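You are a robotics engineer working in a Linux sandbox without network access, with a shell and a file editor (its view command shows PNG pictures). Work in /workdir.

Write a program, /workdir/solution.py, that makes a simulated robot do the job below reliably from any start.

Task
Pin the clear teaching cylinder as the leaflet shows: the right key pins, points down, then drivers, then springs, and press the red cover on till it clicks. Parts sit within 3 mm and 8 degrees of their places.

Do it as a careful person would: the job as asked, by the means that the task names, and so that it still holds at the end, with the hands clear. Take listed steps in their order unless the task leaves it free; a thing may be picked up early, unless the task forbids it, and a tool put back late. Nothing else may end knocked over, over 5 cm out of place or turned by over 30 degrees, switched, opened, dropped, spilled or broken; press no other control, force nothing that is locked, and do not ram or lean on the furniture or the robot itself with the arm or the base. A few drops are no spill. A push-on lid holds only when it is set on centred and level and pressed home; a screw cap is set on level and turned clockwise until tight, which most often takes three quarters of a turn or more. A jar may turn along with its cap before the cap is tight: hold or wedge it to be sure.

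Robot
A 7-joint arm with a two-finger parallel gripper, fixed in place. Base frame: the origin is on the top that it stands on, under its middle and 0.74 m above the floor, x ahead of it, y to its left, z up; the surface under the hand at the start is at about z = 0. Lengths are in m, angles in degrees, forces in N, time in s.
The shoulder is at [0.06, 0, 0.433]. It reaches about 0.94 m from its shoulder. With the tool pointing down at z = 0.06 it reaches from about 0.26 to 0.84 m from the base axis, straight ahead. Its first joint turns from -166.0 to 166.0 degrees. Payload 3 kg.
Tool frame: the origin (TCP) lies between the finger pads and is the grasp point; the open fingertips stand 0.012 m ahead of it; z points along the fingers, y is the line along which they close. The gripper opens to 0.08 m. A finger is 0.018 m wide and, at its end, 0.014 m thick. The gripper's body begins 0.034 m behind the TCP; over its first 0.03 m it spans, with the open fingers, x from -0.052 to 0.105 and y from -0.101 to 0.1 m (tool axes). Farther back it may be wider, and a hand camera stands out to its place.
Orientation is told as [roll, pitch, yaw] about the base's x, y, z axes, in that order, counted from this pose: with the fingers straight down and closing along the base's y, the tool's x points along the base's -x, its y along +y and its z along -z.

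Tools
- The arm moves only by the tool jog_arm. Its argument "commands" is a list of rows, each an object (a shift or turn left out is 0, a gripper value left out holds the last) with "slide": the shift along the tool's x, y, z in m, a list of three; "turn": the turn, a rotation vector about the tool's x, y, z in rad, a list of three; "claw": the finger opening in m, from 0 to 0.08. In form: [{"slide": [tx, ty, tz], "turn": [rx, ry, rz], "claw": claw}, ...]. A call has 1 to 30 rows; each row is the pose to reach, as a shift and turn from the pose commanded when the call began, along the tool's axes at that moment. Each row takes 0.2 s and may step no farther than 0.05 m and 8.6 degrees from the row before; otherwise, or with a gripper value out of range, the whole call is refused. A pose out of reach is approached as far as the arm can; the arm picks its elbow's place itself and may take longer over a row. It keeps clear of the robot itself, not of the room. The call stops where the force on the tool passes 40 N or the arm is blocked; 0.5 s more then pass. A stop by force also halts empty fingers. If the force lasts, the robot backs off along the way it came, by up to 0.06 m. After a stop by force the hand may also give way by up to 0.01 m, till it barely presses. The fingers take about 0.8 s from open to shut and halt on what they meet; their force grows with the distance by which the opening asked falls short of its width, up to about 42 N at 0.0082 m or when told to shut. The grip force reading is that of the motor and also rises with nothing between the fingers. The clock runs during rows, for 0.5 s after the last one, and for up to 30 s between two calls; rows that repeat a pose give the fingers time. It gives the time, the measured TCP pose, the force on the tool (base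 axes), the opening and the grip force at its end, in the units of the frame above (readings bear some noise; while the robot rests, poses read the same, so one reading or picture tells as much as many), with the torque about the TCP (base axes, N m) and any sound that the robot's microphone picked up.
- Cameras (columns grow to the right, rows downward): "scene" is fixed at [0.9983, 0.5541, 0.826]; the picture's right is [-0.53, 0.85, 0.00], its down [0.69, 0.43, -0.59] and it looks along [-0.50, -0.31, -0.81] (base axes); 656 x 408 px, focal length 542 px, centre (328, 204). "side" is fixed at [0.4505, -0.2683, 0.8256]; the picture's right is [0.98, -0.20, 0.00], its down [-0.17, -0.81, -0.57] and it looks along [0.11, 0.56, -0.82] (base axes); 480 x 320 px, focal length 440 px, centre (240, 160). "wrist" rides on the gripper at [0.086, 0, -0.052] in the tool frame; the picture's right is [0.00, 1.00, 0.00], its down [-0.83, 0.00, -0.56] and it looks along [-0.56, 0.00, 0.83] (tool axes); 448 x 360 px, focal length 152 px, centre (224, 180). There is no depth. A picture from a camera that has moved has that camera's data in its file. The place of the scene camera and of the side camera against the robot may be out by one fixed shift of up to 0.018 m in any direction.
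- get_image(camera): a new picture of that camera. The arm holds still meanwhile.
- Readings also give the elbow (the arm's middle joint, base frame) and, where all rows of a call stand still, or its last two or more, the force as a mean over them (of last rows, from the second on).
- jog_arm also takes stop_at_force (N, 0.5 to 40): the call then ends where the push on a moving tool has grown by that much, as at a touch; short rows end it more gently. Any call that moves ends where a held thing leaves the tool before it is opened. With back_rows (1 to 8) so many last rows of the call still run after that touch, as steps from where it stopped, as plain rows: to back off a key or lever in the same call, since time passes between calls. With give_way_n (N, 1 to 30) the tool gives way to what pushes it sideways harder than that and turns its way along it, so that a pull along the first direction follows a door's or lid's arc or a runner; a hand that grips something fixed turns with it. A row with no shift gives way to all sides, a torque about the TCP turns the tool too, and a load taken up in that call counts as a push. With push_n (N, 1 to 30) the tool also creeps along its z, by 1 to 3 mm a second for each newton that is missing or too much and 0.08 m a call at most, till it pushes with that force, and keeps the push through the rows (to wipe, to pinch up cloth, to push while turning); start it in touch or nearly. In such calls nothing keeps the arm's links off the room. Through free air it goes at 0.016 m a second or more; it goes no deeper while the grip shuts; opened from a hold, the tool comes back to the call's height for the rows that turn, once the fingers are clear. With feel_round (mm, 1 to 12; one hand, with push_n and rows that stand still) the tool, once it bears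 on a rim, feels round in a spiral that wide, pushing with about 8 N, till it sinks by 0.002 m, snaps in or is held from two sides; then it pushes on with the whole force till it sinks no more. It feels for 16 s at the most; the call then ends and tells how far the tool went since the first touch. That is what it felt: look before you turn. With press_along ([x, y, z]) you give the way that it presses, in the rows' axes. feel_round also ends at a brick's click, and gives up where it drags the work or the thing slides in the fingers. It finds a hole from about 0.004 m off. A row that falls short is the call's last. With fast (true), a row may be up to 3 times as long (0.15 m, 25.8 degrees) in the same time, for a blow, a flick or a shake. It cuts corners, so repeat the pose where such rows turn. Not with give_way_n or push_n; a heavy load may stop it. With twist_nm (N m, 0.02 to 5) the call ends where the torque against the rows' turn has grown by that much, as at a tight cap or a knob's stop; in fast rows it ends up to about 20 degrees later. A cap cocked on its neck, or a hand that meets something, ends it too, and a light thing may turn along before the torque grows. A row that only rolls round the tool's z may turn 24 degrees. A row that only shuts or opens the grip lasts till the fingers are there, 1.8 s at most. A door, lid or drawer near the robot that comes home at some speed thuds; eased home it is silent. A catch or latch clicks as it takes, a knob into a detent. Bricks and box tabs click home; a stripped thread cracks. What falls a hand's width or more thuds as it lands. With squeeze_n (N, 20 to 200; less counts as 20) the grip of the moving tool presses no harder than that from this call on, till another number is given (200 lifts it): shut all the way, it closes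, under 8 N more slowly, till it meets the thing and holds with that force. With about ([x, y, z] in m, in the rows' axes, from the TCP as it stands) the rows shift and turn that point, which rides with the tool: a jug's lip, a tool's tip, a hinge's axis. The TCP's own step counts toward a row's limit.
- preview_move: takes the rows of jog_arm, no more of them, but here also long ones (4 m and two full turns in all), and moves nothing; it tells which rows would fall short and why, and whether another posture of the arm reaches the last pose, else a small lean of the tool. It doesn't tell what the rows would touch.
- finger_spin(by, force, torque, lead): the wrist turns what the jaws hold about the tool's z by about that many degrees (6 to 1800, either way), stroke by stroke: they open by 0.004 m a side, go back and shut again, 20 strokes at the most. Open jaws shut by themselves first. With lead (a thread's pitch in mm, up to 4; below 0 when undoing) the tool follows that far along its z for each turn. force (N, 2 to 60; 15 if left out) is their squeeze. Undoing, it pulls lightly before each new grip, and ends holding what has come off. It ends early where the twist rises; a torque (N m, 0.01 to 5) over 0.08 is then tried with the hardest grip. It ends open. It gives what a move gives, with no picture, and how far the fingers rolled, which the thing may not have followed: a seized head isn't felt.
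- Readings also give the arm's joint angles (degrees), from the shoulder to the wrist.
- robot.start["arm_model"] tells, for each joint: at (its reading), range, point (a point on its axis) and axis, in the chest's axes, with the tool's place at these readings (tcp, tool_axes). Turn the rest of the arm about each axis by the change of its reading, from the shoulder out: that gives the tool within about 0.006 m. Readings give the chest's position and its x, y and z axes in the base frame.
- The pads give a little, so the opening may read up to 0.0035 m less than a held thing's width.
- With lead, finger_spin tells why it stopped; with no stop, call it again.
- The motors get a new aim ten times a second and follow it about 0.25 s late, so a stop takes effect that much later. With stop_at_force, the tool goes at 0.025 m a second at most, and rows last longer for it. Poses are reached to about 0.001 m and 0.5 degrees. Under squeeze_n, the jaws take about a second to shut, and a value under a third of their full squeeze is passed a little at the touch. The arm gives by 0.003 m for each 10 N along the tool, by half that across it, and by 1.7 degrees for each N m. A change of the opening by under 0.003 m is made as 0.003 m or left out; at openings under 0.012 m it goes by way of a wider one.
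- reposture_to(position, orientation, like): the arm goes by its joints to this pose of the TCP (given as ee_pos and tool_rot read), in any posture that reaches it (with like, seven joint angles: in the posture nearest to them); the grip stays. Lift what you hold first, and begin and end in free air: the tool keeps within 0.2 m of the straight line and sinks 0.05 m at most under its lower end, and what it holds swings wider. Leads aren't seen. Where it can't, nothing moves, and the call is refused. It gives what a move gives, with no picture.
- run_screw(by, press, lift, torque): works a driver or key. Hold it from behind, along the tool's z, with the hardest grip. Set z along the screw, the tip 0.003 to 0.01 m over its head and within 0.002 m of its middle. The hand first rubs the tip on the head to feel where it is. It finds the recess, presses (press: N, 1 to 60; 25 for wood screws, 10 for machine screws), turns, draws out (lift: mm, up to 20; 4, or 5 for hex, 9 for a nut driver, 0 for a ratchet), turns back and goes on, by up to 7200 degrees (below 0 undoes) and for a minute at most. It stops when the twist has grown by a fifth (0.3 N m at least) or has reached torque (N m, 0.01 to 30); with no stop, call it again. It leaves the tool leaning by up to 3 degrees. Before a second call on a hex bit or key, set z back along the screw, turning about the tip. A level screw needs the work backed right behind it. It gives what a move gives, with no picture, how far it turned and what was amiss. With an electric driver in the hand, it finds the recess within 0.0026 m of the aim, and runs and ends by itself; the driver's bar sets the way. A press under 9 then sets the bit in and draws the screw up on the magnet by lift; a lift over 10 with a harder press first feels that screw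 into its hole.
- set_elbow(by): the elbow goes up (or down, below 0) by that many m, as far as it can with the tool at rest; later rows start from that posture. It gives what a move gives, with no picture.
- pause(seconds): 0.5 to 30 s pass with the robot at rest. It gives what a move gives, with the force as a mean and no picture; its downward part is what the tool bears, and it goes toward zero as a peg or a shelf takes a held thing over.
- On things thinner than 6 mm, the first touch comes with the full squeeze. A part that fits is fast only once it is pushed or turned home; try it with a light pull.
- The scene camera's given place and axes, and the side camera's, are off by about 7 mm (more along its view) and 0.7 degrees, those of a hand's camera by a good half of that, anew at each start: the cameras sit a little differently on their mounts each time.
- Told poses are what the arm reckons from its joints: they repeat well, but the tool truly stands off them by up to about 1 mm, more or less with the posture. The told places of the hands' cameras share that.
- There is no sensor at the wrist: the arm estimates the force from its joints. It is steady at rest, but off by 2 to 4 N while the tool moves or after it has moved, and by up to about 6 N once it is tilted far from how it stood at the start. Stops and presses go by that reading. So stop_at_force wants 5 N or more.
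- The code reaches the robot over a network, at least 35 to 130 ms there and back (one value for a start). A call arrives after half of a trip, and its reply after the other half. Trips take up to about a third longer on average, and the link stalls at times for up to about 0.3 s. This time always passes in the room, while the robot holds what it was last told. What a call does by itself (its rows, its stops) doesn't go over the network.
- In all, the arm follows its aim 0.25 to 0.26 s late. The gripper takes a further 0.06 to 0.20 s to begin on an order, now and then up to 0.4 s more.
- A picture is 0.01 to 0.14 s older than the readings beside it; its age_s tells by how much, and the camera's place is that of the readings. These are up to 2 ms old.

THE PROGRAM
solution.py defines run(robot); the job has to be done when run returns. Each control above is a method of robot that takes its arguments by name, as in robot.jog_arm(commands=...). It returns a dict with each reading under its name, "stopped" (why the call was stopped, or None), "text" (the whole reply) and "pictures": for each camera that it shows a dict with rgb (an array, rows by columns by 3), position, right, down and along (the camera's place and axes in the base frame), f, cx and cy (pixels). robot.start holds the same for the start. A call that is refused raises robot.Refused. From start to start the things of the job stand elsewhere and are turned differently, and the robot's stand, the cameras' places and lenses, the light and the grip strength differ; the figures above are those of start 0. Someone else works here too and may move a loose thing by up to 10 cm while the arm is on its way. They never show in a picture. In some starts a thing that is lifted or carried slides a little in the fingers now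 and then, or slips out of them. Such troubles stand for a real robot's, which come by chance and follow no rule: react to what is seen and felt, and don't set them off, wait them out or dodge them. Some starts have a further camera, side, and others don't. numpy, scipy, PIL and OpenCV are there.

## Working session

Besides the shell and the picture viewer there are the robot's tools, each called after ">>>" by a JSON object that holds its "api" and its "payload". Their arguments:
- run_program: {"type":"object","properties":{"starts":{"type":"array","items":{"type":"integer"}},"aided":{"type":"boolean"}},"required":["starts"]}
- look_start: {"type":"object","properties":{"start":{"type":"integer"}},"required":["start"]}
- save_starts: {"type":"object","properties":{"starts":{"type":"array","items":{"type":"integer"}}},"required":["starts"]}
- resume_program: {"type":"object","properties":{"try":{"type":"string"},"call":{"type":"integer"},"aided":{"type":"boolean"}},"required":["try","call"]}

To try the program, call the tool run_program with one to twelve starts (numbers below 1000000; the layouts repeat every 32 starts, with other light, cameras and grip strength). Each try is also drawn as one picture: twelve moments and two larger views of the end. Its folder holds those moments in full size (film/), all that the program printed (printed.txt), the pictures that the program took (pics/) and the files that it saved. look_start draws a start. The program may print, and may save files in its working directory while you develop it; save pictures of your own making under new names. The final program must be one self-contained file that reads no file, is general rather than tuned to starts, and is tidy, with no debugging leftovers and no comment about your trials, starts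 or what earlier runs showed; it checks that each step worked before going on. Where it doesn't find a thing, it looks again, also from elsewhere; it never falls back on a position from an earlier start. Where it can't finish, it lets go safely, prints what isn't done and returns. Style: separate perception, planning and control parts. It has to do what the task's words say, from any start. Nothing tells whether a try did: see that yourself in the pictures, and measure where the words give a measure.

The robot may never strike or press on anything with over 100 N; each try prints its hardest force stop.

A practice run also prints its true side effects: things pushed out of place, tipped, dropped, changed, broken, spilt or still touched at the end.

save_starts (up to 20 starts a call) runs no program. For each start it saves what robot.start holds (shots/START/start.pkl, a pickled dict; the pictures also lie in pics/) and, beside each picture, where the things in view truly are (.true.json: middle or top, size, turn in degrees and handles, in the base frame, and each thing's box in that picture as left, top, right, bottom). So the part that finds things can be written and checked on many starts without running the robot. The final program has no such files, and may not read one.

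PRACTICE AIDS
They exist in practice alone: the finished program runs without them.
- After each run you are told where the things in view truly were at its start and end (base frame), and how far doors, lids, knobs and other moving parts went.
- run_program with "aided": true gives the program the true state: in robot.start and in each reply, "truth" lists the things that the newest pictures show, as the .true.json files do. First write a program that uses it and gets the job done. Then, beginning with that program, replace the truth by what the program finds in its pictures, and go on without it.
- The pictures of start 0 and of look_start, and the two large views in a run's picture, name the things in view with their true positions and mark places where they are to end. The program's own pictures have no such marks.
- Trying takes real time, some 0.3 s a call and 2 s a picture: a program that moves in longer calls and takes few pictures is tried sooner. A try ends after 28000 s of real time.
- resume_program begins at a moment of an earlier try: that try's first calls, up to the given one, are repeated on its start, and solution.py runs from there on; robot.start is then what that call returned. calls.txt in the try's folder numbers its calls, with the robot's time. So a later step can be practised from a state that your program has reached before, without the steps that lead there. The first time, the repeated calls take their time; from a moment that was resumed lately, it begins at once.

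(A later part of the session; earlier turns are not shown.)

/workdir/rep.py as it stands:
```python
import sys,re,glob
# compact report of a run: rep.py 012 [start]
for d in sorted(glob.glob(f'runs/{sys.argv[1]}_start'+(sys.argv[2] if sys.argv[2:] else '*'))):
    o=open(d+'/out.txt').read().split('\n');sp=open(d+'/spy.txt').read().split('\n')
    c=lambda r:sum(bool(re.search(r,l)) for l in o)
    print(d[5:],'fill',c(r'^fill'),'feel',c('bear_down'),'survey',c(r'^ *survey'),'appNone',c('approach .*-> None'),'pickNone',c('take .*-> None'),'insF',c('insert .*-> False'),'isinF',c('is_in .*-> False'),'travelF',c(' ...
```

>>> {"api": "run_program", "payload": {"starts": [199,203,204,205,206,207,208,209,210,211,212,213], "aided": true}}

```text
start 199: the program ran to its end; ended at 629 s after 391 calls; force stops 0; side effects: none; picture: runs/055_start199/film.png
truly, at the start (base frame, m): green key pin middle [0.545, 0.234, 0.018], turned 43.0 degrees; brass driver pin middle [0.439, 0.032, 0.015], turned 58.0 degrees; pin spring middle [0.709, 0.255, 0.012], turned -48.0 degrees; red key pin middle [0.481, 0.175, 0.015], turned 43.0 degrees; brass driver pin middle [0.404, 0.054, 0.015], turned 58.0 degrees; pin spring middle [0.581, 0.274, 0.012], turned -158.0 degrees; purple key pin middle [0.531, 0.153, 0.021], turned 43.0 degrees; brass driver pin middle [0.368, 0.076, 0.015], turned 58.0 degrees; pin spring middle [0.598, 0.343, 0.016], turned 45.0 degrees; yellow key pin middle [0.513, 0.204, 0.017], turned 43.0 degrees; brass driver pin middle [0.333, 0.099, 0.015], turned 58.0 degrees; pin spring middle [0.568, 0.373, 0.016], turned 45.0 degrees; blue key pin middle [0.503, 0.02, 0.016], turned -86.0 degrees; brass driver pin middle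 [0.286, 0.273, 0.011], turned 160.0 degrees; pin spring middle [0.475, 0.427, 0.012], turned 148.0 degrees; red spring cover middle [0.634, 0.521, 0.008], turned 22.0 degrees
truly, at the end (base frame, m): green key pin middle [0.416, 0.253, 0.067], turned 42.0 degrees; brass driver pin middle [0.445, 0.283, 0.092], turned -14.0 degrees; pin spring middle [0.431, 0.267, 0.115], turned 34.0 degrees; red key pin middle [0.431, 0.268, 0.07], turned 59.0 degrees; brass driver pin middle [0.475, 0.312, 0.092], turned 156.0 degrees; pin spring middle [0.445, 0.283, 0.115], turned -150.0 degrees; purple key pin middle [0.446, 0.283, 0.064], turned 101.0 degrees; brass driver pin middle [0.431, 0.268, 0.092], turned 147.0 degrees; pin spring middle [0.46, 0.298, 0.115], turned 120.0 degrees; yellow key pin middle [0.46, 0.298, 0.069], turned 41.0 degrees; brass driver pin middle [0.461, 0.298, 0.092], turned 150.0 degrees; pin spring middle [0.476, 0.313, 0.115], turned -30.0 degrees; blue key pin middle [0.475, 0.312, 0.066], turned -162.0 degrees; brass driver pin middle [0.415, 0.253, 0.092], turned 124.0 degrees; pin spring middle [0.416, 0.253, 0.115], turned 155.0 degrees; red spring cover middle [0.446, 0.283, 0.128], turned 45.0 degrees
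Done: the key pins, drivers and springs are in, and the cover has clicked.

start 203: the program ran to its end; ended at 623 s after 374 calls; force stops 1, the hardest at 40 N; side effects: none; picture: runs/055_start203/film.png
truly, at the start (base frame, m): green key pin middle [0.258, 0.545, 0.018], turned 94.0 degrees; brass driver pin middle [0.305, 0.226, 0.015], turned 87.0 degrees; pin spring middle [0.233, 0.721, 0.012], turned -142.0 degrees; red key pin middle [0.265, 0.457, 0.015], turned 94.0 degrees; brass driver pin middle [0.263, 0.228, 0.015], turned 87.0 degrees; pin spring middle [0.272, 0.615, 0.016], turned 90.0 degrees; purple key pin middle [0.381, 0.319, 0.017], turned -33.0 degrees; brass driver pin middle [0.221, 0.23, 0.015], turned 87.0 degrees; pin spring middle [0.23, 0.615, 0.016], turned 90.0 degrees; yellow key pin middle [0.261, 0.501, 0.017], turned 94.0 degrees; brass driver pin middle [0.179, 0.232, 0.015], turned 87.0 degrees; pin spring middle [0.188, 0.615, 0.016], turned 90.0 degrees; blue key pin middle [0.328, 0.328, 0.016], turned 154.0 degrees; brass driver pin middle [0.137, 0.234, 0.015], turned 87.0 degrees; pin spring middle [0.069, 0.619, 0.012], turned -106.0 degrees; red spring cover middle [0.19, 0.783, 0.008], turned 168.0 degrees
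truly, at the end (base frame, m): green key pin middle [0.166, 0.416, 0.067], turned 74.0 degrees; brass driver pin middle [0.167, 0.5, 0.092], turned 9.0 degrees; pin spring middle [0.166, 0.436, 0.115], turned -68.0 degrees; red key pin middle [0.167, 0.437, 0.07], turned 111.0 degrees; brass driver pin middle [0.166, 0.437, 0.092], turned -11.0 degrees; pin spring middle [0.167, 0.415, 0.115], turned 168.0 degrees; purple key pin middle [0.166, 0.457, 0.064], turned -106.0 degrees; brass driver pin middle [0.166, 0.458, 0.092], turned 11.0 degrees; pin spring middle [0.167, 0.458, 0.115], turned 164.0 degrees; yellow key pin middle [0.167, 0.479, 0.069], turned 101.0 degrees; brass driver pin middle [0.166, 0.479, 0.092], turned -158.0 degrees; pin spring middle [0.166, 0.499, 0.115], turned 151.0 degrees; blue key pin middle [0.167, 0.499, 0.066], turned -102.0 degrees; brass driver pin middle [0.167, 0.415, 0.092], turned 33.0 degrees; pin spring middle [0.167, 0.479, 0.115], turned -32.0 degrees; red spring cover middle [0.167, 0.457, 0.128], turned 90.0 degrees
Done: the key pins, drivers and springs are in, and the cover has clicked.

start 204: the program ran to its end; ended at 561 s after 362 calls; force stops 1, the hardest at 40 N; side effects: none; picture: runs/055_start204/film.png
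truly, at the start (base frame, m): green key pin middle [0.523, 0.299, 0.018], turned 45.0 degrees; brass driver pin middle [0.395, 0.089, 0.015], turned 68.0 degrees; pin spring middle [0.698, 0.33, 0.012], turned 55.0 degrees; red key pin middle [0.461, 0.237, 0.015], turned 45.0 degrees; brass driver pin middle [0.356, 0.105, 0.015], turned 68.0 degrees; pin spring middle [0.617, 0.332, 0.016], turned 51.0 degrees; purple key pin middle [0.511, 0.217, 0.021], turned 45.0 degrees; brass driver pin middle [0.317, 0.12, 0.015], turned 68.0 degrees; pin spring middle [0.585, 0.359, 0.016], turned 51.0 degrees; yellow key pin middle [0.492, 0.268, 0.017], turned 45.0 degrees; brass driver pin middle [0.278, 0.136, 0.015], turned 68.0 degrees; pin spring middle [0.552, 0.386, 0.016], turned 51.0 degrees; blue key pin middle [0.543, 0.142, 0.016], turned 123.0 degrees; brass driver pin middle [0.239, 0.152, 0.015], turned 68.0 degrees; pin spring middle [0.463, 0.507, 0.012], turned -84.0 degrees; red spring cover middle [0.617, 0.524, 0.008], turned -12.0 degrees
truly, at the end (base frame, m): green key pin middle [0.38, 0.288, 0.067], turned 45.0 degrees; brass driver pin middle [0.44, 0.348, 0.092], turned 158.0 degrees; pin spring middle [0.38, 0.288, 0.115], turned 137.0 degrees; red key pin middle [0.395, 0.303, 0.07], turned 45.0 degrees; brass driver pin middle [0.41, 0.318, 0.092], turned 162.0 degrees; pin spring middle [0.41, 0.318, 0.115], turned 125.0 degrees; purple key pin middle [0.41, 0.318, 0.064], turned 91.0 degrees; brass driver pin middle [0.395, 0.303, 0.092], turned 159.0 degrees; pin spring middle [0.395, 0.303, 0.115], turned 126.0 degrees; yellow key pin middle [0.425, 0.333, 0.069], turned 42.0 degrees; brass driver pin middle [0.425, 0.332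, 0.092], turned 166.0 degrees; pin spring middle [0.44, 0.348, 0.115], turned 125.0 degrees; blue key pin middle [0.439, 0.348, 0.066], turned -146.0 degrees; brass driver pin middle [0.38, 0.288, 0.092], turned -176.0 degrees; pin spring middle [0.425, 0.333, 0.115], turned -55.0 degrees; red spring cover middle [0.41, 0.318, 0.128], turned 45.0 degrees
Done: the key pins, drivers and springs are in, and the cover has clicked.

start 205: the program ran to its end; ended at 594 s after 376 calls; force stops 0; side effects: none; picture: runs/055_start205/film.png
truly, at the start (base frame, m): green key pin middle [0.225, 0.58, 0.018], turned 86.0 degrees; brass driver pin middle [0.265, 0.322, 0.015], turned 105.0 degrees; pin spring middle [0.299, 0.706, 0.012], turned 38.0 degrees; red key pin middle [0.219, 0.493, 0.015], turned 86.0 degrees; brass driver pin middle [0.224, 0.311, 0.015], turned 105.0 degrees; pin spring middle [0.243, 0.757, 0.012], turned -112.0 degrees; purple key pin middle [0.341, 0.484, 0.017], turned 85.0 degrees; brass driver pin middle [0.184, 0.3, 0.015], turned 105.0 degrees; pin spring middle [0.158, 0.7, 0.007], turned 162.0 degrees; yellow key pin middle [0.222, 0.536, 0.017], turned 86.0 degrees; brass driver pin middle [0.143, 0.289, 0.015], turned 105.0 degrees; pin spring middle [0.122, 0.655, 0.016], turned 88.0 degrees; blue key pin middle [0.324, 0.363, 0.016], turned 66.0 degrees; brass driver pin middle [0.028, 0.434, 0.011], turned 51.0 degrees; pin spring middle [0.001, 0.67, 0.012], turned 154.0 degrees; red spring cover middle [0.153, 0.811, 0.008], turned 105.0 degrees
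truly, at the end (base frame, m): green key pin middle [0.115, 0.473, 0.067], turned 98.0 degrees; brass driver pin middle [0.116, 0.557, 0.092], turned -152.0 degrees; pin spring middle [0.116, 0.515, 0.115], turned 120.0 degrees; red key pin middle [0.116, 0.494, 0.07], turned 78.0 degrees; brass driver pin middle [0.115, 0.536, 0.092], turned -176.0 degrees; pin spring middle [0.115, 0.494, 0.115], turned -38.0 degrees; purple key pin middle [0.115, 0.515, 0.064], turned 173.0 degrees; brass driver pin middle [0.116, 0.515, 0.092], turned -161.0 degrees; pin spring middle [0.115, 0.473, 0.115], turned -45.0 degrees; yellow key pin middle [0.115, 0.536, 0.069], turned 80.0 degrees; brass driver pin middle [0.116, 0.494, 0.092], turned 53.0 degrees; pin spring middle [0.116, 0.557, 0.115], turned 18.0 degrees; blue key pin middle [0.116, 0.557, 0.066], turned 166.0 degrees; brass driver pin middle [0.115, 0.473, 0.092], turned -165.0 degrees; pin spring middle [0.115, 0.536, 0.115], turned -175.0 degrees; red spring cover middle [0.115, 0.515, 0.129], turned 90.0 degrees
Done: the key pins, drivers and springs are in, and the cover has clicked.

start 206: the program ran to its end; ended at 631 s after 367 calls; force stops 4, the hardest at 40 N; side effects: none; picture: runs/055_start206/film.png
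truly, at the start (base frame, m): green key pin middle [0.566, 0.269, 0.018], turned 47.0 degrees; brass driver pin middle [0.424, 0.046, 0.015], turned 44.0 degrees; pin spring middle [0.725, 0.237, 0.012], turned -34.0 degrees; red key pin middle [0.507, 0.204, 0.015], turned 47.0 degrees; brass driver pin middle [0.395, 0.077, 0.015], turned 44.0 degrees; pin spring middle [0.685, 0.305, 0.012], turned -168.0 degrees; purple key pin middle [0.607, 0.126, 0.017], turned 116.0 degrees; brass driver pin middle [0.366, 0.107, 0.015], turned 44.0 degrees; pin spring middle [0.598, 0.343, 0.016], turned 45.0 degrees; yellow key pin middle [0.537, 0.237, 0.017], turned 47.0 degrees; brass driver pin middle [0.337, 0.137, 0.015], turned 44.0 degrees; pin spring middle [0.568, 0.373, 0.016], turned 45.0 degrees; blue key pin middle [0.549, 0.082, 0.016], turned 50.0 degrees; brass driver pin middle [0.242, 0.241, 0.011], turned -15.0 degrees; pin spring middle [0.507, 0.441, 0.007], turned -149.0 degrees; red spring cover middle [0.707, 0.368, 0.008], turned 123.0 degrees
truly, at the end (base frame, m): green key pin middle [0.417, 0.253, 0.067], turned 52.0 degrees; brass driver pin middle [0.476, 0.312, 0.092], turned 142.0 degrees; pin spring middle [0.431, 0.267, 0.115], turned 55.0 degrees; red key pin middle [0.431, 0.267, 0.07], turned 56.0 degrees; brass driver pin middle [0.461, 0.297, 0.092], turned 124.0 degrees; pin spring middle [0.446, 0.282, 0.115], turned -78.0 degrees; purple key pin middle [0.446, 0.282, 0.064], turned -150.0 degrees; brass driver pin middle [0.447, 0.282, 0.092], turned 122.0 degrees; pin spring middle [0.476, 0.311, 0.115], turned 120.0 degrees; yellow key pin middle [0.461, 0.297, 0.069], turned 56.0 degrees; brass driver pin middle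 [0.431, 0.267, 0.092], turned 146.0 degrees; pin spring middle [0.461, 0.297, 0.115], turned -31.0 degrees; blue key pin middle [0.476, 0.312, 0.066], turned 145.0 degrees; brass driver pin middle [0.416, 0.252, 0.092], turned 56.0 degrees; pin spring middle [0.417, 0.252, 0.115], turned -148.0 degrees; red spring cover middle [0.446, 0.282, 0.128], turned 45.0 degrees
Done: the key pins, drivers and springs are in, and the cover has clicked.

start 207: the program ran to its end; ended at 746 s after 417 calls; force stops 1, the hardest at 40 N; side effects: none; picture: runs/055_start207/film.png
truly, at the start (base frame, m): green key pin middle [0.566, -0.323, 0.018], turned 0.0 degrees; brass driver pin middle [0.281, -0.324, 0.015], turned -12.0 degrees; pin spring middle [0.737, -0.334, 0.012], turned -87.0 degrees; red key pin middle [0.478, -0.323, 0.015], turned 0.0 degrees; brass driver pin middle [0.29, -0.283, 0.015], turned -12.0 degrees; pin spring middle [0.619, -0.355, 0.012], turned -107.0 degrees; purple key pin middle [0.499, -0.439, 0.017], turned -142.0 degrees; brass driver pin middle [0.299, -0.242, 0.015], turned -12.0 degrees; pin spring middle [0.625, -0.315, 0.012], turned -26.0 degrees; yellow key pin middle [0.522, -0.323, 0.017], turned 0.0 degrees; brass driver pin middle [0.308, -0.201, 0.015], turned -12.0 degrees; pin spring middle [0.665, -0.238, 0.016], turned 0.0 degrees; blue key pin middle [0.353, -0.409, 0.016], turned -50.0 degrees; brass driver pin middle [0.317, -0.16, 0.015], turned -12.0 degrees; pin spring middle [0.593, -0.105, 0.012], turned 153.0 degrees; red spring cover middle [0.776, -0.199, 0.008], turned 37.0 degrees
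truly, at the end (base frame, m): green key pin middle [0.468, -0.212, 0.067], turned -1.0 degrees; brass driver pin middle [0.531, -0.213, 0.092], turned -85.0 degrees; pin spring middle [0.51, -0.213, 0.115], turned 6.0 degrees; red key pin middle [0.489, -0.212, 0.07], turned 11.0 degrees; brass driver pin middle [0.488, -0.212, 0.092], turned -80.0 degrees; pin spring middle [0.531, -0.213, 0.115], turned 167.0 degrees; purple key pin middle [0.51, -0.213, 0.064], turned 142.0 degrees; brass driver pin middle [0.51, -0.212, 0.092], turned -87.0 degrees; pin spring middle [0.551, -0.214, 0.115], turned -108.0 degrees; yellow key pin middle [0.531, -0.213, 0.069], turned 0.0 degrees; brass driver pin middle [0.552, -0.214, 0.092], turned -100.0 degrees; pin spring middle [0.489, -0.213, 0.115], turned 59.0 degrees; blue key pin middle [0.552, -0.214, 0.066], turned -123.0 degrees; brass driver pin middle [0.468, -0.212, 0.092], turned -96.0 degrees; pin spring middle [0.468, -0.212, 0.115], turned 136.0 degrees; red spring cover middle [0.51, -0.213, 0.128], turned -1.0 degrees
Done: the key pins, drivers and springs are in, and the cover has clicked.

start 208: the program ran to its end; ended at 641 s after 392 calls; force stops 1, the hardest at 40 N; side effects: none; picture: runs/055_start208/film.png
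truly, at the start (base frame, m): green key pin middle [0.632, 0.267, 0.018], turned 46.0 degrees; brass driver pin middle [0.471, 0.039, 0.015], turned 48.0 degrees; pin spring middle [0.669, 0.122, 0.012], turned -54.0 degrees; red key pin middle [0.572, 0.203, 0.015], turned 46.0 degrees; brass driver pin middle [0.44, 0.067, 0.015], turned 48.0 degrees; pin spring middle [0.696, 0.309, 0.016], turned 46.0 degrees; purple key pin middle [0.63, 0.108, 0.017], turned -99.0 degrees; brass driver pin middle [0.409, 0.095, 0.015], turned 48.0 degrees; pin spring middle [0.666, 0.338, 0.016], turned 46.0 degrees; yellow key pin middle [0.602, 0.235, 0.017], turned 46.0 degrees; brass driver pin middle [0.377, 0.123, 0.015], turned 48.0 degrees; pin spring middle [0.566, 0.439, 0.012], turned 55.0 degrees; blue key pin middle [0.497, 0.11, 0.016], turned -162.0 degrees; brass driver pin middle [0.344, 0.219, 0.011], turned -91.0 degrees; pin spring middle [0.565, 0.373, 0.007], turned -43.0 degrees; red spring cover middle [0.721, 0.435, 0.008], turned 151.0 degrees
truly, at the end (base frame, m): green key pin middle [0.483, 0.25, 0.067], turned 48.0 degrees; brass driver pin middle [0.542, 0.31, 0.092], turned 147.0 degrees; pin spring middle [0.513, 0.28, 0.115], turned 42.0 degrees; red key pin middle [0.498, 0.265, 0.07], turned 47.0 degrees; brass driver pin middle [0.512, 0.28, 0.092], turned 146.0 degrees; pin spring middle [0.528, 0.295, 0.115], turned 121.0 degrees; purple key pin middle [0.512, 0.28, 0.064], turned -10.0 degrees; brass driver pin middle [0.498, 0.265, 0.092], turned 146.0 degrees; pin spring middle [0.543, 0.31, 0.115], turned 122.0 degrees; yellow key pin middle [0.528, 0.295, 0.069], turned 48.0 degrees; brass driver pin middle [0.528, 0.296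, 0.092], turned 125.0 degrees; pin spring middle [0.483, 0.251, 0.115], turned 150.0 degrees; blue key pin middle [0.542, 0.31, 0.066], turned -102.0 degrees; brass driver pin middle [0.483, 0.251, 0.092], turned -144.0 degrees; pin spring middle [0.498, 0.266, 0.115], turned -29.0 degrees; red spring cover middle [0.512, 0.28, 0.128], turned -135.0 degrees
Done: the key pins, drivers and springs are in, and the cover has clicked.

start 209: the program ran to its end; ended at 570 s after 354 calls; force stops 2, the hardest at 40 N; side effects: none; picture: runs/055_start209/film.png
truly, at the start (base frame, m): green key pin middle [0.241, 0.54, 0.018], turned -137.0 degrees; brass driver pin middle [0.399, 0.714, 0.015], turned -142.0 degrees; pin spring middle [0.065, 0.511, 0.012], turned -142.0 degrees; red key pin middle [0.305, 0.6, 0.015], turned -137.0 degrees; brass driver pin middle [0.424, 0.681, 0.015], turned -142.0 degrees; pin spring middle [0.151, 0.465, 0.016], turned -135.0 degrees; purple key pin middle [0.255, 0.621, 0.021], turned -137.0 degrees; brass driver pin middle [0.45, 0.648, 0.015], turned -142.0 degrees; pin spring middle [0.2, 0.487, 0.012], turned 28.0 degrees; yellow key pin middle [0.273, 0.57, 0.017], turned -137.0 degrees; brass driver pin middle [0.476, 0.615, 0.015], turned -142.0 degrees; pin spring middle [0.245, 0.412, 0.012], turned 64.0 degrees; blue key pin middle [0.216, 0.683, 0.016], turned 47.0 degrees; brass driver pin middle [0.5, 0.505, 0.011], turned 49.0 degrees; pin spring middle [0.394, 0.347, 0.012], turned -112.0 degrees; red spring cover middle [0.044, 0.407, 0.008], turned -102.0 degrees
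truly, at the end (base frame, m): green key pin middle [0.363, 0.518, 0.067], turned 5.0 degrees; brass driver pin middle [0.349, 0.504, 0.092], turned -107.0 degrees; pin spring middle [0.348, 0.504, 0.115], turned -127.0 degrees; red key pin middle [0.348, 0.504, 0.07], turned 44.0 degrees; brass driver pin middle [0.319, 0.475, 0.092], turned -135.0 degrees; pin spring middle [0.363, 0.519, 0.115], turned -120.0 degrees; purple key pin middle [0.333, 0.489, 0.064], turned -86.0 degrees; brass driver pin middle [0.334, 0.489, 0.092], turned -125.0 degrees; pin spring middle [0.333, 0.489, 0.115], turned 151.0 degrees; yellow key pin middle [0.318, 0.475, 0.069], turned 33.0 degrees; brass driver pin middle [0.303, 0.46, 0.092], turned -71.0 degrees; pin spring middle [0.303, 0.459, 0.115], turned 153.0 degrees; blue key pin middle [0.303, 0.459, 0.066], turned 77.0 degrees; brass driver pin middle [0.363, 0.518, 0.092], turned 32.0 degrees; pin spring middle [0.319, 0.474, 0.115], turned -67.0 degrees; red spring cover middle [0.333, 0.489, 0.129], turned -136.0 degrees
Done: the key pins, drivers and springs are in, and the cover has clicked.

start 210: the program ran to its end; ended at 1034 s after 599 calls; force stops 3, the hardest at 40 N; side effects: none; picture: runs/055_start210/film.png
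truly, at the start (base frame, m): green key pin middle [0.629, 0.245, 0.014], turned -45.0 degrees; brass driver pin middle [0.4, 0.0, 0.015], turned 32.0 degrees; pin spring middle [0.702, 0.194, 0.012], turned 41.0 degrees; red key pin middle [0.531, 0.145, 0.015], turned 45.0 degrees; brass driver pin middle [0.378, 0.035, 0.015], turned 32.0 degrees; pin spring middle [0.663, 0.278, 0.016], turned 45.0 degrees; purple key pin middle [0.472, 0.073, 0.017], turned -17.0 degrees; brass driver pin middle [0.356, 0.071, 0.015], turned 32.0 degrees; pin spring middle [0.633, 0.308, 0.016], turned 45.0 degrees; yellow key pin middle [0.562, 0.176, 0.017], turned 45.0 degrees; brass driver pin middle [0.334, 0.106, 0.015], turned 32.0 degrees; pin spring middle [0.603, 0.337, 0.016], turned 45.0 degrees; blue key pin middle [0.647, 0.092, 0.016], turned 24.0 degrees; brass driver pin middle [0.341, 0.276, 0.011], turned 148.0 degrees; pin spring middle [0.5, 0.401, 0.012], turned -66.0 degrees; red spring cover middle [0.723, 0.388, 0.008], turned 177.0 degrees
truly, at the end (base frame, m): green key pin middle [0.451, 0.217, 0.067], turned -125.0 degrees; brass driver pin middle [0.496, 0.262, 0.092], turned -33.0 degrees; pin spring middle [0.495, 0.263, 0.115], turned 123.0 degrees; red key pin middle [0.465, 0.233, 0.07], turned 49.0 degrees; brass driver pin middle [0.465, 0.233, 0.092], turned 124.0 degrees; pin spring middle [0.48, 0.248, 0.115], turned 127.0 degrees; purple key pin middle [0.481, 0.247, 0.064], turned 53.0 degrees; brass driver pin middle [0.51, 0.277, 0.092], turned 118.0 degrees; pin spring middle [0.466, 0.233, 0.115], turned 120.0 degrees; yellow key pin middle [0.495, 0.262, 0.069], turned 44.0 degrees; brass driver pin middle [0.481, 0.247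, 0.092], turned -14.0 degrees; pin spring middle [0.451, 0.217, 0.115], turned -30.0 degrees; blue key pin middle [0.51, 0.277, 0.066], turned 119.0 degrees; brass driver pin middle [0.451, 0.218, 0.092], turned 169.0 degrees; pin spring middle [0.511, 0.277, 0.115], turned 49.0 degrees; red spring cover middle [0.481, 0.247, 0.129], turned -135.0 degrees
Done: the key pins, drivers and springs are in, and the cover has clicked.

start 211: the program ran to its end; ended at 619 s after 395 calls; force stops 0; side effects: none; picture: runs/055_start211/film.png
truly, at the start (base frame, m): green key pin middle [0.635, 0.247, 0.014], turned -17.0 degrees; brass driver pin middle [0.428, -0.006, 0.015], turned 34.0 degrees; pin spring middle [0.725, 0.338, 0.012], turned -125.0 degrees; red key pin middle [0.485, 0.175, 0.015], turned 45.0 degrees; brass driver pin middle [0.405, 0.029, 0.015], turned 34.0 degrees; pin spring middle [0.623, 0.347, 0.016], turned 43.0 degrees; purple key pin middle [0.657, 0.206, 0.017], turned -107.0 degrees; brass driver pin middle [0.382, 0.064, 0.015], turned 34.0 degrees; pin spring middle [0.594, 0.27, 0.012], turned -103.0 degrees; yellow key pin middle [0.516, 0.206, 0.017], turned 45.0 degrees; brass driver pin middle [0.359, 0.099, 0.015], turned 34.0 degrees; pin spring middle [0.566, 0.409, 0.016], turned 43.0 degrees; blue key pin middle [0.568, 0.089, 0.016], turned -71.0 degrees; brass driver pin middle [0.265, 0.236, 0.011], turned 162.0 degrees; pin spring middle [0.376, 0.37, 0.012], turned -168.0 degrees; red spring cover middle [0.66, 0.501, 0.008], turned 20.0 degrees
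truly, at the end (base frame, m): green key pin middle [0.416, 0.253, 0.067], turned 65.0 degrees; brass driver pin middle [0.416, 0.254, 0.092], turned -34.0 degrees; pin spring middle [0.416, 0.253, 0.115], turned -48.0 degrees; red key pin middle [0.43, 0.268, 0.07], turned 43.0 degrees; brass driver pin middle [0.461, 0.298, 0.092], turned -23.0 degrees; pin spring middle [0.431, 0.267, 0.115], turned 113.0 degrees; purple key pin middle [0.445, 0.282, 0.064], turned -12.0 degrees; brass driver pin middle [0.446, 0.282, 0.092], turned 124.0 degrees; pin spring middle [0.475, 0.312, 0.115], turned -175.0 degrees; yellow key pin middle [0.461, 0.298, 0.069], turned 44.0 degrees; brass driver pin middle [0.43, 0.268, 0.092], turned 124.0 degrees; pin spring middle [0.46, 0.298, 0.115], turned 91.0 degrees; blue key pin middle [0.476, 0.313, 0.066], turned 28.0 degrees; brass driver pin middle [0.476, 0.312, 0.092], turned -168.0 degrees; pin spring middle [0.446, 0.283, 0.115], turned -168.0 degrees; red spring cover middle [0.446, 0.283, 0.129], turned 45.0 degrees
Done: the key pins, drivers and springs are in, and the cover has clicked.

start 212: the program ran to its end; ended at 564 s after 357 calls; force stops 2, the hardest at 40 N; side effects: none; picture: runs/055_start212/film.png
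truly, at the start (base frame, m): green key pin middle [0.483, 0.271, 0.018], turned -179.0 degrees; brass driver pin middle [0.731, 0.254, 0.015], turned 171.0 degrees; pin spring middle [0.365, 0.362, 0.007], turned 177.0 degrees; red key pin middle [0.571, 0.271, 0.015], turned -179.0 degrees; brass driver pin middle [0.725, 0.212, 0.015], turned 171.0 degrees; pin spring middle [0.267, 0.2, 0.012], turned 171.0 degrees; purple key pin middle [0.526, 0.36, 0.017], turned 99.0 degrees; brass driver pin middle [0.719, 0.171, 0.015], turned 171.0 degrees; pin spring middle [0.385, 0.23, 0.016], turned 180.0 degrees; yellow key pin middle [0.527, 0.271, 0.017], turned -179.0 degrees; brass driver pin middle [0.712, 0.129, 0.015], turned 171.0 degrees; pin spring middle [0.36, 0.061, 0.012], turned -108.0 degrees; blue key pin middle [0.689, 0.309, 0.016], turned -61.0 degrees; brass driver pin middle [0.706, 0.088, 0.015], turned 171.0 degrees; pin spring middle [0.466, 0.016, 0.012], turned 94.0 degrees; red spring cover middle [0.243, 0.319, 0.008], turned -113.0 degrees
truly, at the end (base frame, m): green key pin middle [0.576, 0.165, 0.067], turned 164.0 degrees; brass driver pin middle [0.535, 0.165, 0.092], turned -127.0 degrees; pin spring middle [0.576, 0.165, 0.115], turned 105.0 degrees; red key pin middle [0.555, 0.164, 0.07], turned -22.0 degrees; pin spring middle [0.513, 0.165, 0.115], turned -162.0 degrees; purple key pin middle [0.535, 0.164, 0.064], turned 129.0 degrees; pin spring middle [0.535, 0.165, 0.115], turned 168.0 degrees; yellow key pin middle [0.513, 0.165, 0.069], turned -21.0 degrees; pin spring middle [0.555, 0.165, 0.115], turned -54.0 degrees; blue key pin middle [0.492, 0.164, 0.066], turned -24.0 degrees; pin spring middle [0.492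, 0.165, 0.115], turned 65.0 degrees; red spring cover middle [0.535, 0.165, 0.128], turned 180.0 degrees; teaching cylinder middle [0.555, 0.165, 0.064], turned -180.0 degrees; orange key pin middle [0.615, 0.272, 0.014], turned -179.0 degrees; pink key pin middle [0.505, 0.321, 0.023], turned -179.0 degrees; numbered pin rack middle [0.549, 0.3, 0.006], turned -179.0 degrees
Done: the key pins, drivers and springs are in, and the cover has clicked.

start 213: the program ran to its end; ended at 670 s after 375 calls; force stops 2, the hardest at 40 N; side effects: none; picture: runs/055_start213/film.png
truly, at the start (base frame, m): green key pin middle [0.605, 0.399, 0.014], turned 7.0 degrees; brass driver pin middle [0.459, 0.132, 0.015], turned 39.0 degrees; pin spring middle [0.692, 0.39, 0.016], turned 45.0 degrees; red key pin middle [0.534, 0.248, 0.015], turned 45.0 degrees; brass driver pin middle [0.432, 0.164, 0.015], turned 39.0 degrees; pin spring middle [0.663, 0.419, 0.016], turned 45.0 degrees; purple key pin middle [0.585, 0.228, 0.021], turned 45.0 degrees; brass driver pin middle [0.405, 0.196, 0.015], turned 39.0 degrees; pin spring middle [0.657, 0.466, 0.012], turned -29.0 degrees; yellow key pin middle [0.565, 0.279, 0.017], turned 45.0 degrees; brass driver pin middle [0.329, 0.382, 0.011], turned 125.0 degrees; pin spring middle [0.603, 0.479, 0.016], turned 45.0 degrees; blue key pin middle [0.554, 0.197, 0.02], turned 45.0 degrees; brass driver pin middle [0.292, 0.364, 0.011], turned -29.0 degrees; pin spring middle [0.466, 0.534, 0.012], turned -39.0 degrees; red spring cover middle [0.628, 0.605, 0.008], turned 126.0 degrees
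truly, at the end (base frame, m): green key pin middle [0.443, 0.355, 0.067], turned 107.0 degrees; brass driver pin middle [0.472, 0.385, 0.092], turned 117.0 degrees; pin spring middle [0.472, 0.386, 0.115], turned 122.0 degrees; red key pin middle [0.458, 0.371, 0.07], turned 100.0 degrees; brass driver pin middle [0.501, 0.416, 0.092], turned 125.0 degrees; pin spring middle [0.457, 0.371, 0.115], turned 122.0 degrees; purple key pin middle [0.472, 0.386, 0.064], turned 125.0 degrees; brass driver pin middle [0.487, 0.401, 0.092], turned 117.0 degrees; pin spring middle [0.501, 0.416, 0.115], turned 31.0 degrees; yellow key pin middle [0.487, 0.401, 0.069], turned 92.0 degrees; brass driver pin middle [0.443, 0.356, 0.092], turned 80.0 degrees; pin spring middle [0.487, 0.4, 0.115], turned 106.0 degrees; blue key pin middle [0.501, 0.416, 0.066], turned 126.0 degrees; brass driver pin middle [0.458, 0.371, 0.092], turned -10.0 degrees; pin spring middle [0.443, 0.356, 0.115], turned -48.0 degrees; red spring cover middle [0.472, 0.386, 0.128], turned -134.0 degrees
Done: the key pins, drivers and springs are in, and the cover has clicked.
```

```bash
cd /workdir; python3 rep.py 055 2>&1 | cut -c1-220; grep -v "^  check_cyl\|^   see_held\|^  lower\|^  bear\|^ is_in.*True\|^ insert.*True\|^  take.*-> [a-z]\|^ fetch.*-> [a-z]" runs/055_start210/out.txt | cut -c1-260 | head -90; python3 ver.py 055
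```

```text
055_start199 fill 15 feel 5 survey 2 appNone 1 pickNone 0 insF 0 isinF 0 travelF 0 moveF 0 elbow 0 heard [('385', 'snap')] hard [] left [] []
055_start203 fill 15 feel 7 survey 1 appNone 0 pickNone 0 insF 0 isinF 0 travelF 0 moveF 0 elbow 0 heard [('368', 'snap')] hard [('1', '40')] left [] []
055_start204 fill 15 feel 3 survey 1 appNone 0 pickNone 0 insF 0 isinF 0 travelF 0 moveF 0 elbow 0 heard [('356', 'snap')] hard [('1', '40')] left [] []
055_start205 fill 15 feel 3 survey 1 appNone 0 pickNone 0 insF 0 isinF 0 travelF 0 moveF 1 elbow 0 heard [('370', 'snap')] hard [] left [] []
055_start206 fill 15 feel 10 survey 1 appNone 0 pickNone 0 insF 0 isinF 0 travelF 0 moveF 0 elbow 0 heard [('361', 'snap')] hard [('4', '40')] left [] []
055_start207 fill 15 feel 10 survey 2 appNone 0 pickNone 0 insF 0 isinF 0 travelF 0 moveF 0 elbow 0 heard [('411', 'snap')] hard [('1', '40')] left [] []
055_start208 fill 15 feel 7 survey 1 appNone 0 pickNone 0 insF 0 isinF 0 travelF 0 moveF 0 elbow 0 heard [('386', 'snap')] hard [('1', '40')] left [] []
055_start209 fill 15 feel 6 survey 1 appNone 0 pickNone 0 insF 0 isinF 0 travelF 0 moveF 0 elbow 0 heard [('348', 'snap')] hard [('2', '40')] left [] []
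055_start210 fill 15 feel 4 survey 5 appNone 4 pickNone 0 insF 0 isinF 2 travelF 1 moveF 3 elbow 0 heard [('492', 'thud'), ('593', 'snap')] hard [('3', '40')] left ['189', '358', '492'] []
055_start211 fill 15 feel 2 survey 2 appNone 1 pickNone 0 insF 0 isinF 0 travelF 0 moveF 0 elbow 0 heard [('389', 'snap')] hard [] left [] []
055_start212 fill 15 feel 4 survey 1 appNone 0 pickNone 0 insF 0 isinF 0 travelF 0 moveF 0 elbow 0 heard [('351', 'snap')] hard [('2', '40')] left [] []
055_start213 fill 15 feel 9 survey 1 appNone 0 pickNone 0 insF 0 isinF 0 travelF 0 moveF 0 elbow 0 heard [('369', 'snap')] hard [('2', '40')] left [] []
  circle_cylinder #1-14 F(499.1 240.4 46.0) [] -> [4]
 find_cylinder #0-14 -> [4]
 tour #14-41 -> [10]
 survey #41-41 [14] -> None F(481.1 247.5 45.1) S(723.0 388.6 7.3|0.0 -0.1 -3.2) 1 2 red(531.2 144.8 15.0 0.49) blue(647.6 92.1 15.5 0.67) green(629.6 244.6 14.0 0.62) orange(501.4 113.1 13.5 0.50) purple(472.6 72.8 17.0 0.55) yellow(563.4 176.9 16.5 0.42) dri
prepare #0-41 -> None
  approach #41-49 opt[green(629.6 244.6 14.0 0.62) P(629.6 244.6 26.0|30 0 0) g28] green(629.6 244.6 14.0 0.62) -> opt[green(629.7 245.1 14.0 0.70) P(629.7 245.1 26.0|30 0 0) g28] err [-0.7 -0.2  0. ] green 
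fill #41-60 green 0 -> None
  approach #60-70 opt[red(531.2 144.8 15.0 0.49) P(531.2 144.8 25.5|128 0 0) g28] red(531.2 144.8 15.0 0.49) -> opt[red(530.4 145.7 15.0 0.62) P(530.4 145.7 25.5|128 0 0) g28] err [-0.9 -0.   0. ] red ke
fill #60-81 red 1 -> None
  approach #81-88 opt[purple(472.6 72.8 17.0 0.55) P(472.6 72.8 32.0|68 0 0) g28] purple(472.6 72.8 17.0 0.55) -> opt[purple(472.0 72.7 17.0 0.57) P(472.0 72.7 32.0|68 0 0) g28] err [ 0.2 -0.1  0. ] purple
fill #81-100 purple 2 -> None
  approach #100-105 opt[yellow(563.4 176.9 16.5 0.42) P(563.4 176.9 27.0|135 0 0) g28] yellow(563.4 176.9 16.5 0.42) -> opt[yellow(561.2 177.0 16.5 0.54) P(561.2 177.0 27.0|135 0 0) g28] err [-1.3 -0.2  0.5] yellow
fill #100-116 yellow 3 -> None
  approach #116-125 opt[blue(647.6 92.1 15.5 0.67) P(647.6 92.1 29.0|38 0 0) g28] blue(647.6 92.1 15.5 0.67) -> opt[blue(647.3 92.4 15.5 0.70) P(647.3 92.4 29.0|38 0 0) g28] err [-0.5  0.2  0.5] blue k
fill #116-138 blue 4 -> None
  approach #138-145 opt[driver(340.7 275.7 11.0 0.48) P(340.5 276.2 22.5|112 7 0) g28] driver(340.7 275.7 11.0 0.48) -> opt[driver(341.4 275.6 11.0 0.58) P(341.2 276.0 22.5|112 7 0) g28] err [ 0.5 -0.2  0.1] brass 
fill #138-158 driver 0 -> None
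  approach #158-167 opt[driver(378.3 35.0 15.0 0.43) P(378.3 35.0 25.5|38 0 0) g28] driver(378.3 35.0 15.0 0.43) -> opt[driver(378.4 35.3 15.0 0.52) P(378.4 35.3 25.5|38 0 0) g28] err [-0.5  0.   0. ] brass 
fill #158-178 driver 1 -> None
  approach #178-186 opt[driver(356.0 70.7 15.0 0.42) P(356.4 71.0 26.5|38 7 0) g28] driver(356.0 70.7 15.0 0.42) -> opt[driver(356.1 70.8 15.0 0.52) P(356.5 71.1 26.5|38 7 0) g28] err [ 0.  -0.2  0. ] brass 
   move #188-189 P(356.7 71.2 41.9|38 7 0) P(356.7 71.2 180.0|38 7 0) -> False P(355.5 71.2 124.7|38 7 -0) [-0.3, 2.0, -1.0] the held thing left the tool
  lift #188-189 -> False
 fetch #178-189 driver 2 -> None
 let_go #189-192 -> None
 tour #192-214 -> [9]
 survey #214-214 [9] -> None F(480.8 247.0 44.9) S(723.0 388.2 8.3|0.3 -0.2 176.8) 1 2 orange(501.8 114.5 13.5 0.47) driver(333.8 106.3 15.0 0.45) driver_33^51(359.0 72.7 15.7 0.43) pink(615.9 156.7 22.5 0.33) driver(400.6 -0.8 15.0 0.37) spring(663.3 277.7 16
 all_on_table #214-214 driver -> True
  approach #214-221 opt[driver(333.8 106.3 15.0 0.45) P(334.3 106.4 26.5|8 7 0) g28] driver(333.8 106.3 15.0 0.45) -> opt[driver(333.7 106.3 15.0 0.50) P(334.1 106.3 26.5|8 7 0) g28] err [-0.7  0.2 -0.1] brass 
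fill #178-235 driver 2 -> None
  approach #235-243 opt[driver(400.6 -0.8 15.0 0.37) P(400.6 -0.8 25.5|30 0 0) g28] driver(400.6 -0.8 15.0 0.37) -> opt[driver(400.9 -0.5 15.0 0.51) P(400.9 -0.5 25.5|30 0 0) g28] err [-0.5 -0.9  0. ] brass 
fill #235-253 driver 3 -> None
  approach #253-260 pinch[driver_33^51(359.0 72.7 15.7 0.43) P(359.9 73.3 29.8|33 8 0) g30] driver_33^51(359.0 72.7 15.7 0.43) -> None
  approach #260-274 opt[driver_35(359.2 72.5 17.0 0.52) P(365.6 77.0 25.9|215 -15 0) g28] driver_35(359.2 72.5 17.0 0.52) -> None
  approach #274-283 opt[driver_46(354.2 68.1 17.0 0.52) P(360.3 74.4 26.5|46 22 0) g28] driver_46(354.2 68.1 17.0 0.52) -> None
  approach #283-291 opt[driver_36(358.9 72.6 17.0 0.52) P(364.4 76.7 26.5|36 22 0) g28] driver_36(358.9 72.6 17.0 0.52) -> opt[driver_35(359.1 72.7 17.0 0.52) P(364.7 76.6 26.5|35 22 0) g28] err [ 0.1 -0.3  0. ] brass 
 is_in #302-306 driver 4 -> False
 let_go #306-307 -> None
 tour #307-333 -> [10]
 survey #333-333 [10] -> None F(481.1 247.3 44.9) S(724.3 389.3 7.3|0.2 0.5 -2.9) 1 2 orange(500.4 113.4 13.5 0.50) pink(614.2 155.0 22.5 0.25) spring(662.5 278.1 16.0 0.64) spring(633.2 307.4 16.0 0.56) spring(701.6 194.2 12.0 0.56) spring(500.6 400.8 12.0 0.
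 all_on_table #333-333 driver -> False
 is_in #333-338 driver 4 -> False
    move #357-358 P(396.6 -93.1 50.6|90 0 0) -> False P(396.1 -92.4 50.3|90 0 -0) [0.9, 0.4, 1.2] the held thing left the tool
   travel #356-358 P(396.6 -93.1 50.6|90 0 0) -> False
  lay_down #356-358 driver_90(-0.4 0.0 8.1 1.00) -> False
 clear_top #338-358 driver -> True
  choose #358-358 driver 4 -> None
 fetch #358-358 driver 4 -> None
 let_go #358-359 -> None
 tour #359-385 -> [10]
 survey #385-385 [10] -> None F(480.6 246.9 45.1) S(722.5 388.4 8.2|-0.1 0.0 -3.1) 1 2 orange(501.9 114.8 13.5 0.51) driver_-6(385.6 -90.9 7.0 0.51) pink(612.7 155.8 22.5 0.29) blue_-79^20(952.5 718.8 16.4 0.26) spring(603.2 337.9 16.0 0.68) spring(633.0 307.4
 all_on_table #385-385 driver -> True
  approach #385-392 opt[driver_-6(385.6 -90.9 7.0 0.51) P(396.0 -92.1 17.0|-6 37 0) g28] driver_-6(385.6 -90.9 7.0 0.51) -> opt[driver_-5(385.7 -91.4 7.0 0.63) P(396.1 -92.3 17.0|-5 37 0) g28] err [-0.6 -0.4 -0.5] brass 
fill #253-407 driver 4 -> None
  approach #407-416 opt[spring(603.2 337.9 16.0 0.68) P(603.2 337.9 26.0|210 0 0) g28] spring(603.2 337.9 16.0 0.68) -> opt[spring(603.5 337.2 16.0 0.78) P(603.5 337.2 26.0|210 0 0) g28] err [0.6 0.1 0. ] pin sp
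fill #407-427 spring 0 -> None
  approach #427-434 opt[spring(633.0 307.4 16.0 0.65) P(633.0 307.4 26.0|60 0 0) g28] spring(633.0 307.4 16.0 0.65) -> opt[spring(633.2 306.9 16.0 0.70) P(633.2 306.9 26.0|60 0 0) g28] err [ 0.9 -0.8  0. ] pin sp
fill #427-444 spring 1 -> None
  approach #444-452 opt[spring(662.9 277.9 16.0 0.61) P(662.9 277.9 26.0|53 0 0) g28] spring(662.9 277.9 16.0 0.61) -> opt[spring(663.0 277.3 16.0 0.75) P(663.0 277.3 26.0|53 0 0) g28] err [-0.  -1.2  0. ] pin sp
fill #444-463 spring 2 -> None
  approach #463-471 opt[spring(701.7 194.0 12.0 0.55) P(701.7 194.0 22.0|52 0 0) g28] spring(701.7 194.0 12.0 0.55) -> opt[spring(701.9 193.2 12.0 0.71) P(701.9 193.2 22.0|52 0 0) g28] err [ 0.7 -0.4  0. ] pin sp
fill #463-482 spring 3 -> None
  approach #482-489 opt[spring(500.6 400.8 12.0 0.47) P(500.6 400.8 22.0|128 0 0) g28] spring(500.6 400.8 12.0 0.47) -> opt[spring(501.0 400.4 12.0 0.55) P(501.0 400.4 22.0|128 0 0) g28] err [ 1.1 -0.5  0. ] pin sp
   move #491-492 P(501.5 401.0 37.7|128 -0 0) P(501.5 401.0 180.0|128 -0 0) -> False P(500.4 401.7 179.9|128 0 -0) [0.5, 0.4, 1.3] the held thing left the tool
  lift #491-492 -> False
 fetch #482-492 spring 4 -> None
 let_go #492-495 -> None
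 tour #495-520 -> [10]
 survey #520-520 [10] -> None F(480.8 247.4 45.0) S(722.9 388.6 7.7|0.0 -0.0 176.8) 1 2 orange(502.6 114.3 13.5 0.55) pink(615.0 156.7 22.5 0.34) spring_30(478.7 388.9 7.0 0.73)
 all_on_table #520-520 spring -> True
  approach #520-530 pinch[spring_30(478.7 388.9 7.0 0.73) P(478.7 388.9 14.0|135 0 0) g43] spring_30(478.7 388.9 7.0 0.73) -> pinch[spring_32(477.5 388.6 7.0 0.73) P(477.5 388.6 14.0|137 0 0) g43] err [-0.1  0.6  0. ] pin sp
  lay_down #533-539 spring_-90(-0.2 0.0 6.7 0.73) -> True
  approach #539-546 opt[spring_47(395.7 -91.9 7.0 0.73) P(402.8 -84.3 17.0|47 37 0) g28] spring_47(395.7 -91.9 7.0 0.73) -> None
  approach #546-554 opt[spring_31(395.8 -92.0 7.0 0.74) P(404.6 -86.5 17.0|31 37 0) g28] spring_31(395.8 -92.0 7.0 0.74) -> opt[spring_31(395.8 -91.5 7.0 0.79) P(404.7 -86.1 17.0|31 37 0) g28] err [-0.1  0.5 -0.1] pin sp
fill #482-567 spring 4 -> None
   approach_cover #567-575 P(722.9 388.6 15.7|-3 0 0) 0.0480 -> P(723.0 388.2 16.1|-3 0 0) S(723.0 388.2 8.1|0.0 -0.3 176.9) true [0.723, 0.388, 0.008] yaw 177.0 tilt 0 z [0.0, 0.016]
  take_cover #567-578 opt[None P(722.9 388.6 15.7|-3 0 0) g48] -> S(-0.1 0.1 7.9|-180.0 0.4 0.3)
   check_cylinder #580-580  -> None F(480.7 246.8 44.9)
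  seat_cover #578-586 S(-0.1 0.1 7.9|-180.0 0.4 0.3) -> None
  let_go #586-587 -> None
 move_cover #567-587 -> None
 find_cover #587-590 -> None S(480.8 247.0 129.8|-0.9 0.4 44.8) true [0.48, 0.247, 0.129] yaw -135.0 tilt 0 z [0.121, 0.137]
 press_cover #590-594 -> None
 find_cover #594-597 -> None S(481.2 247.0 129.6|-0.4 0.8 44.8) true [0.481, 0.247, 0.129] yaw -135.0 tilt 0 z [0.121, 0.137]
put_cover_on #567-597 -> None
 let_go #597-598 -> None
stand_clear #597-599 -> None
```

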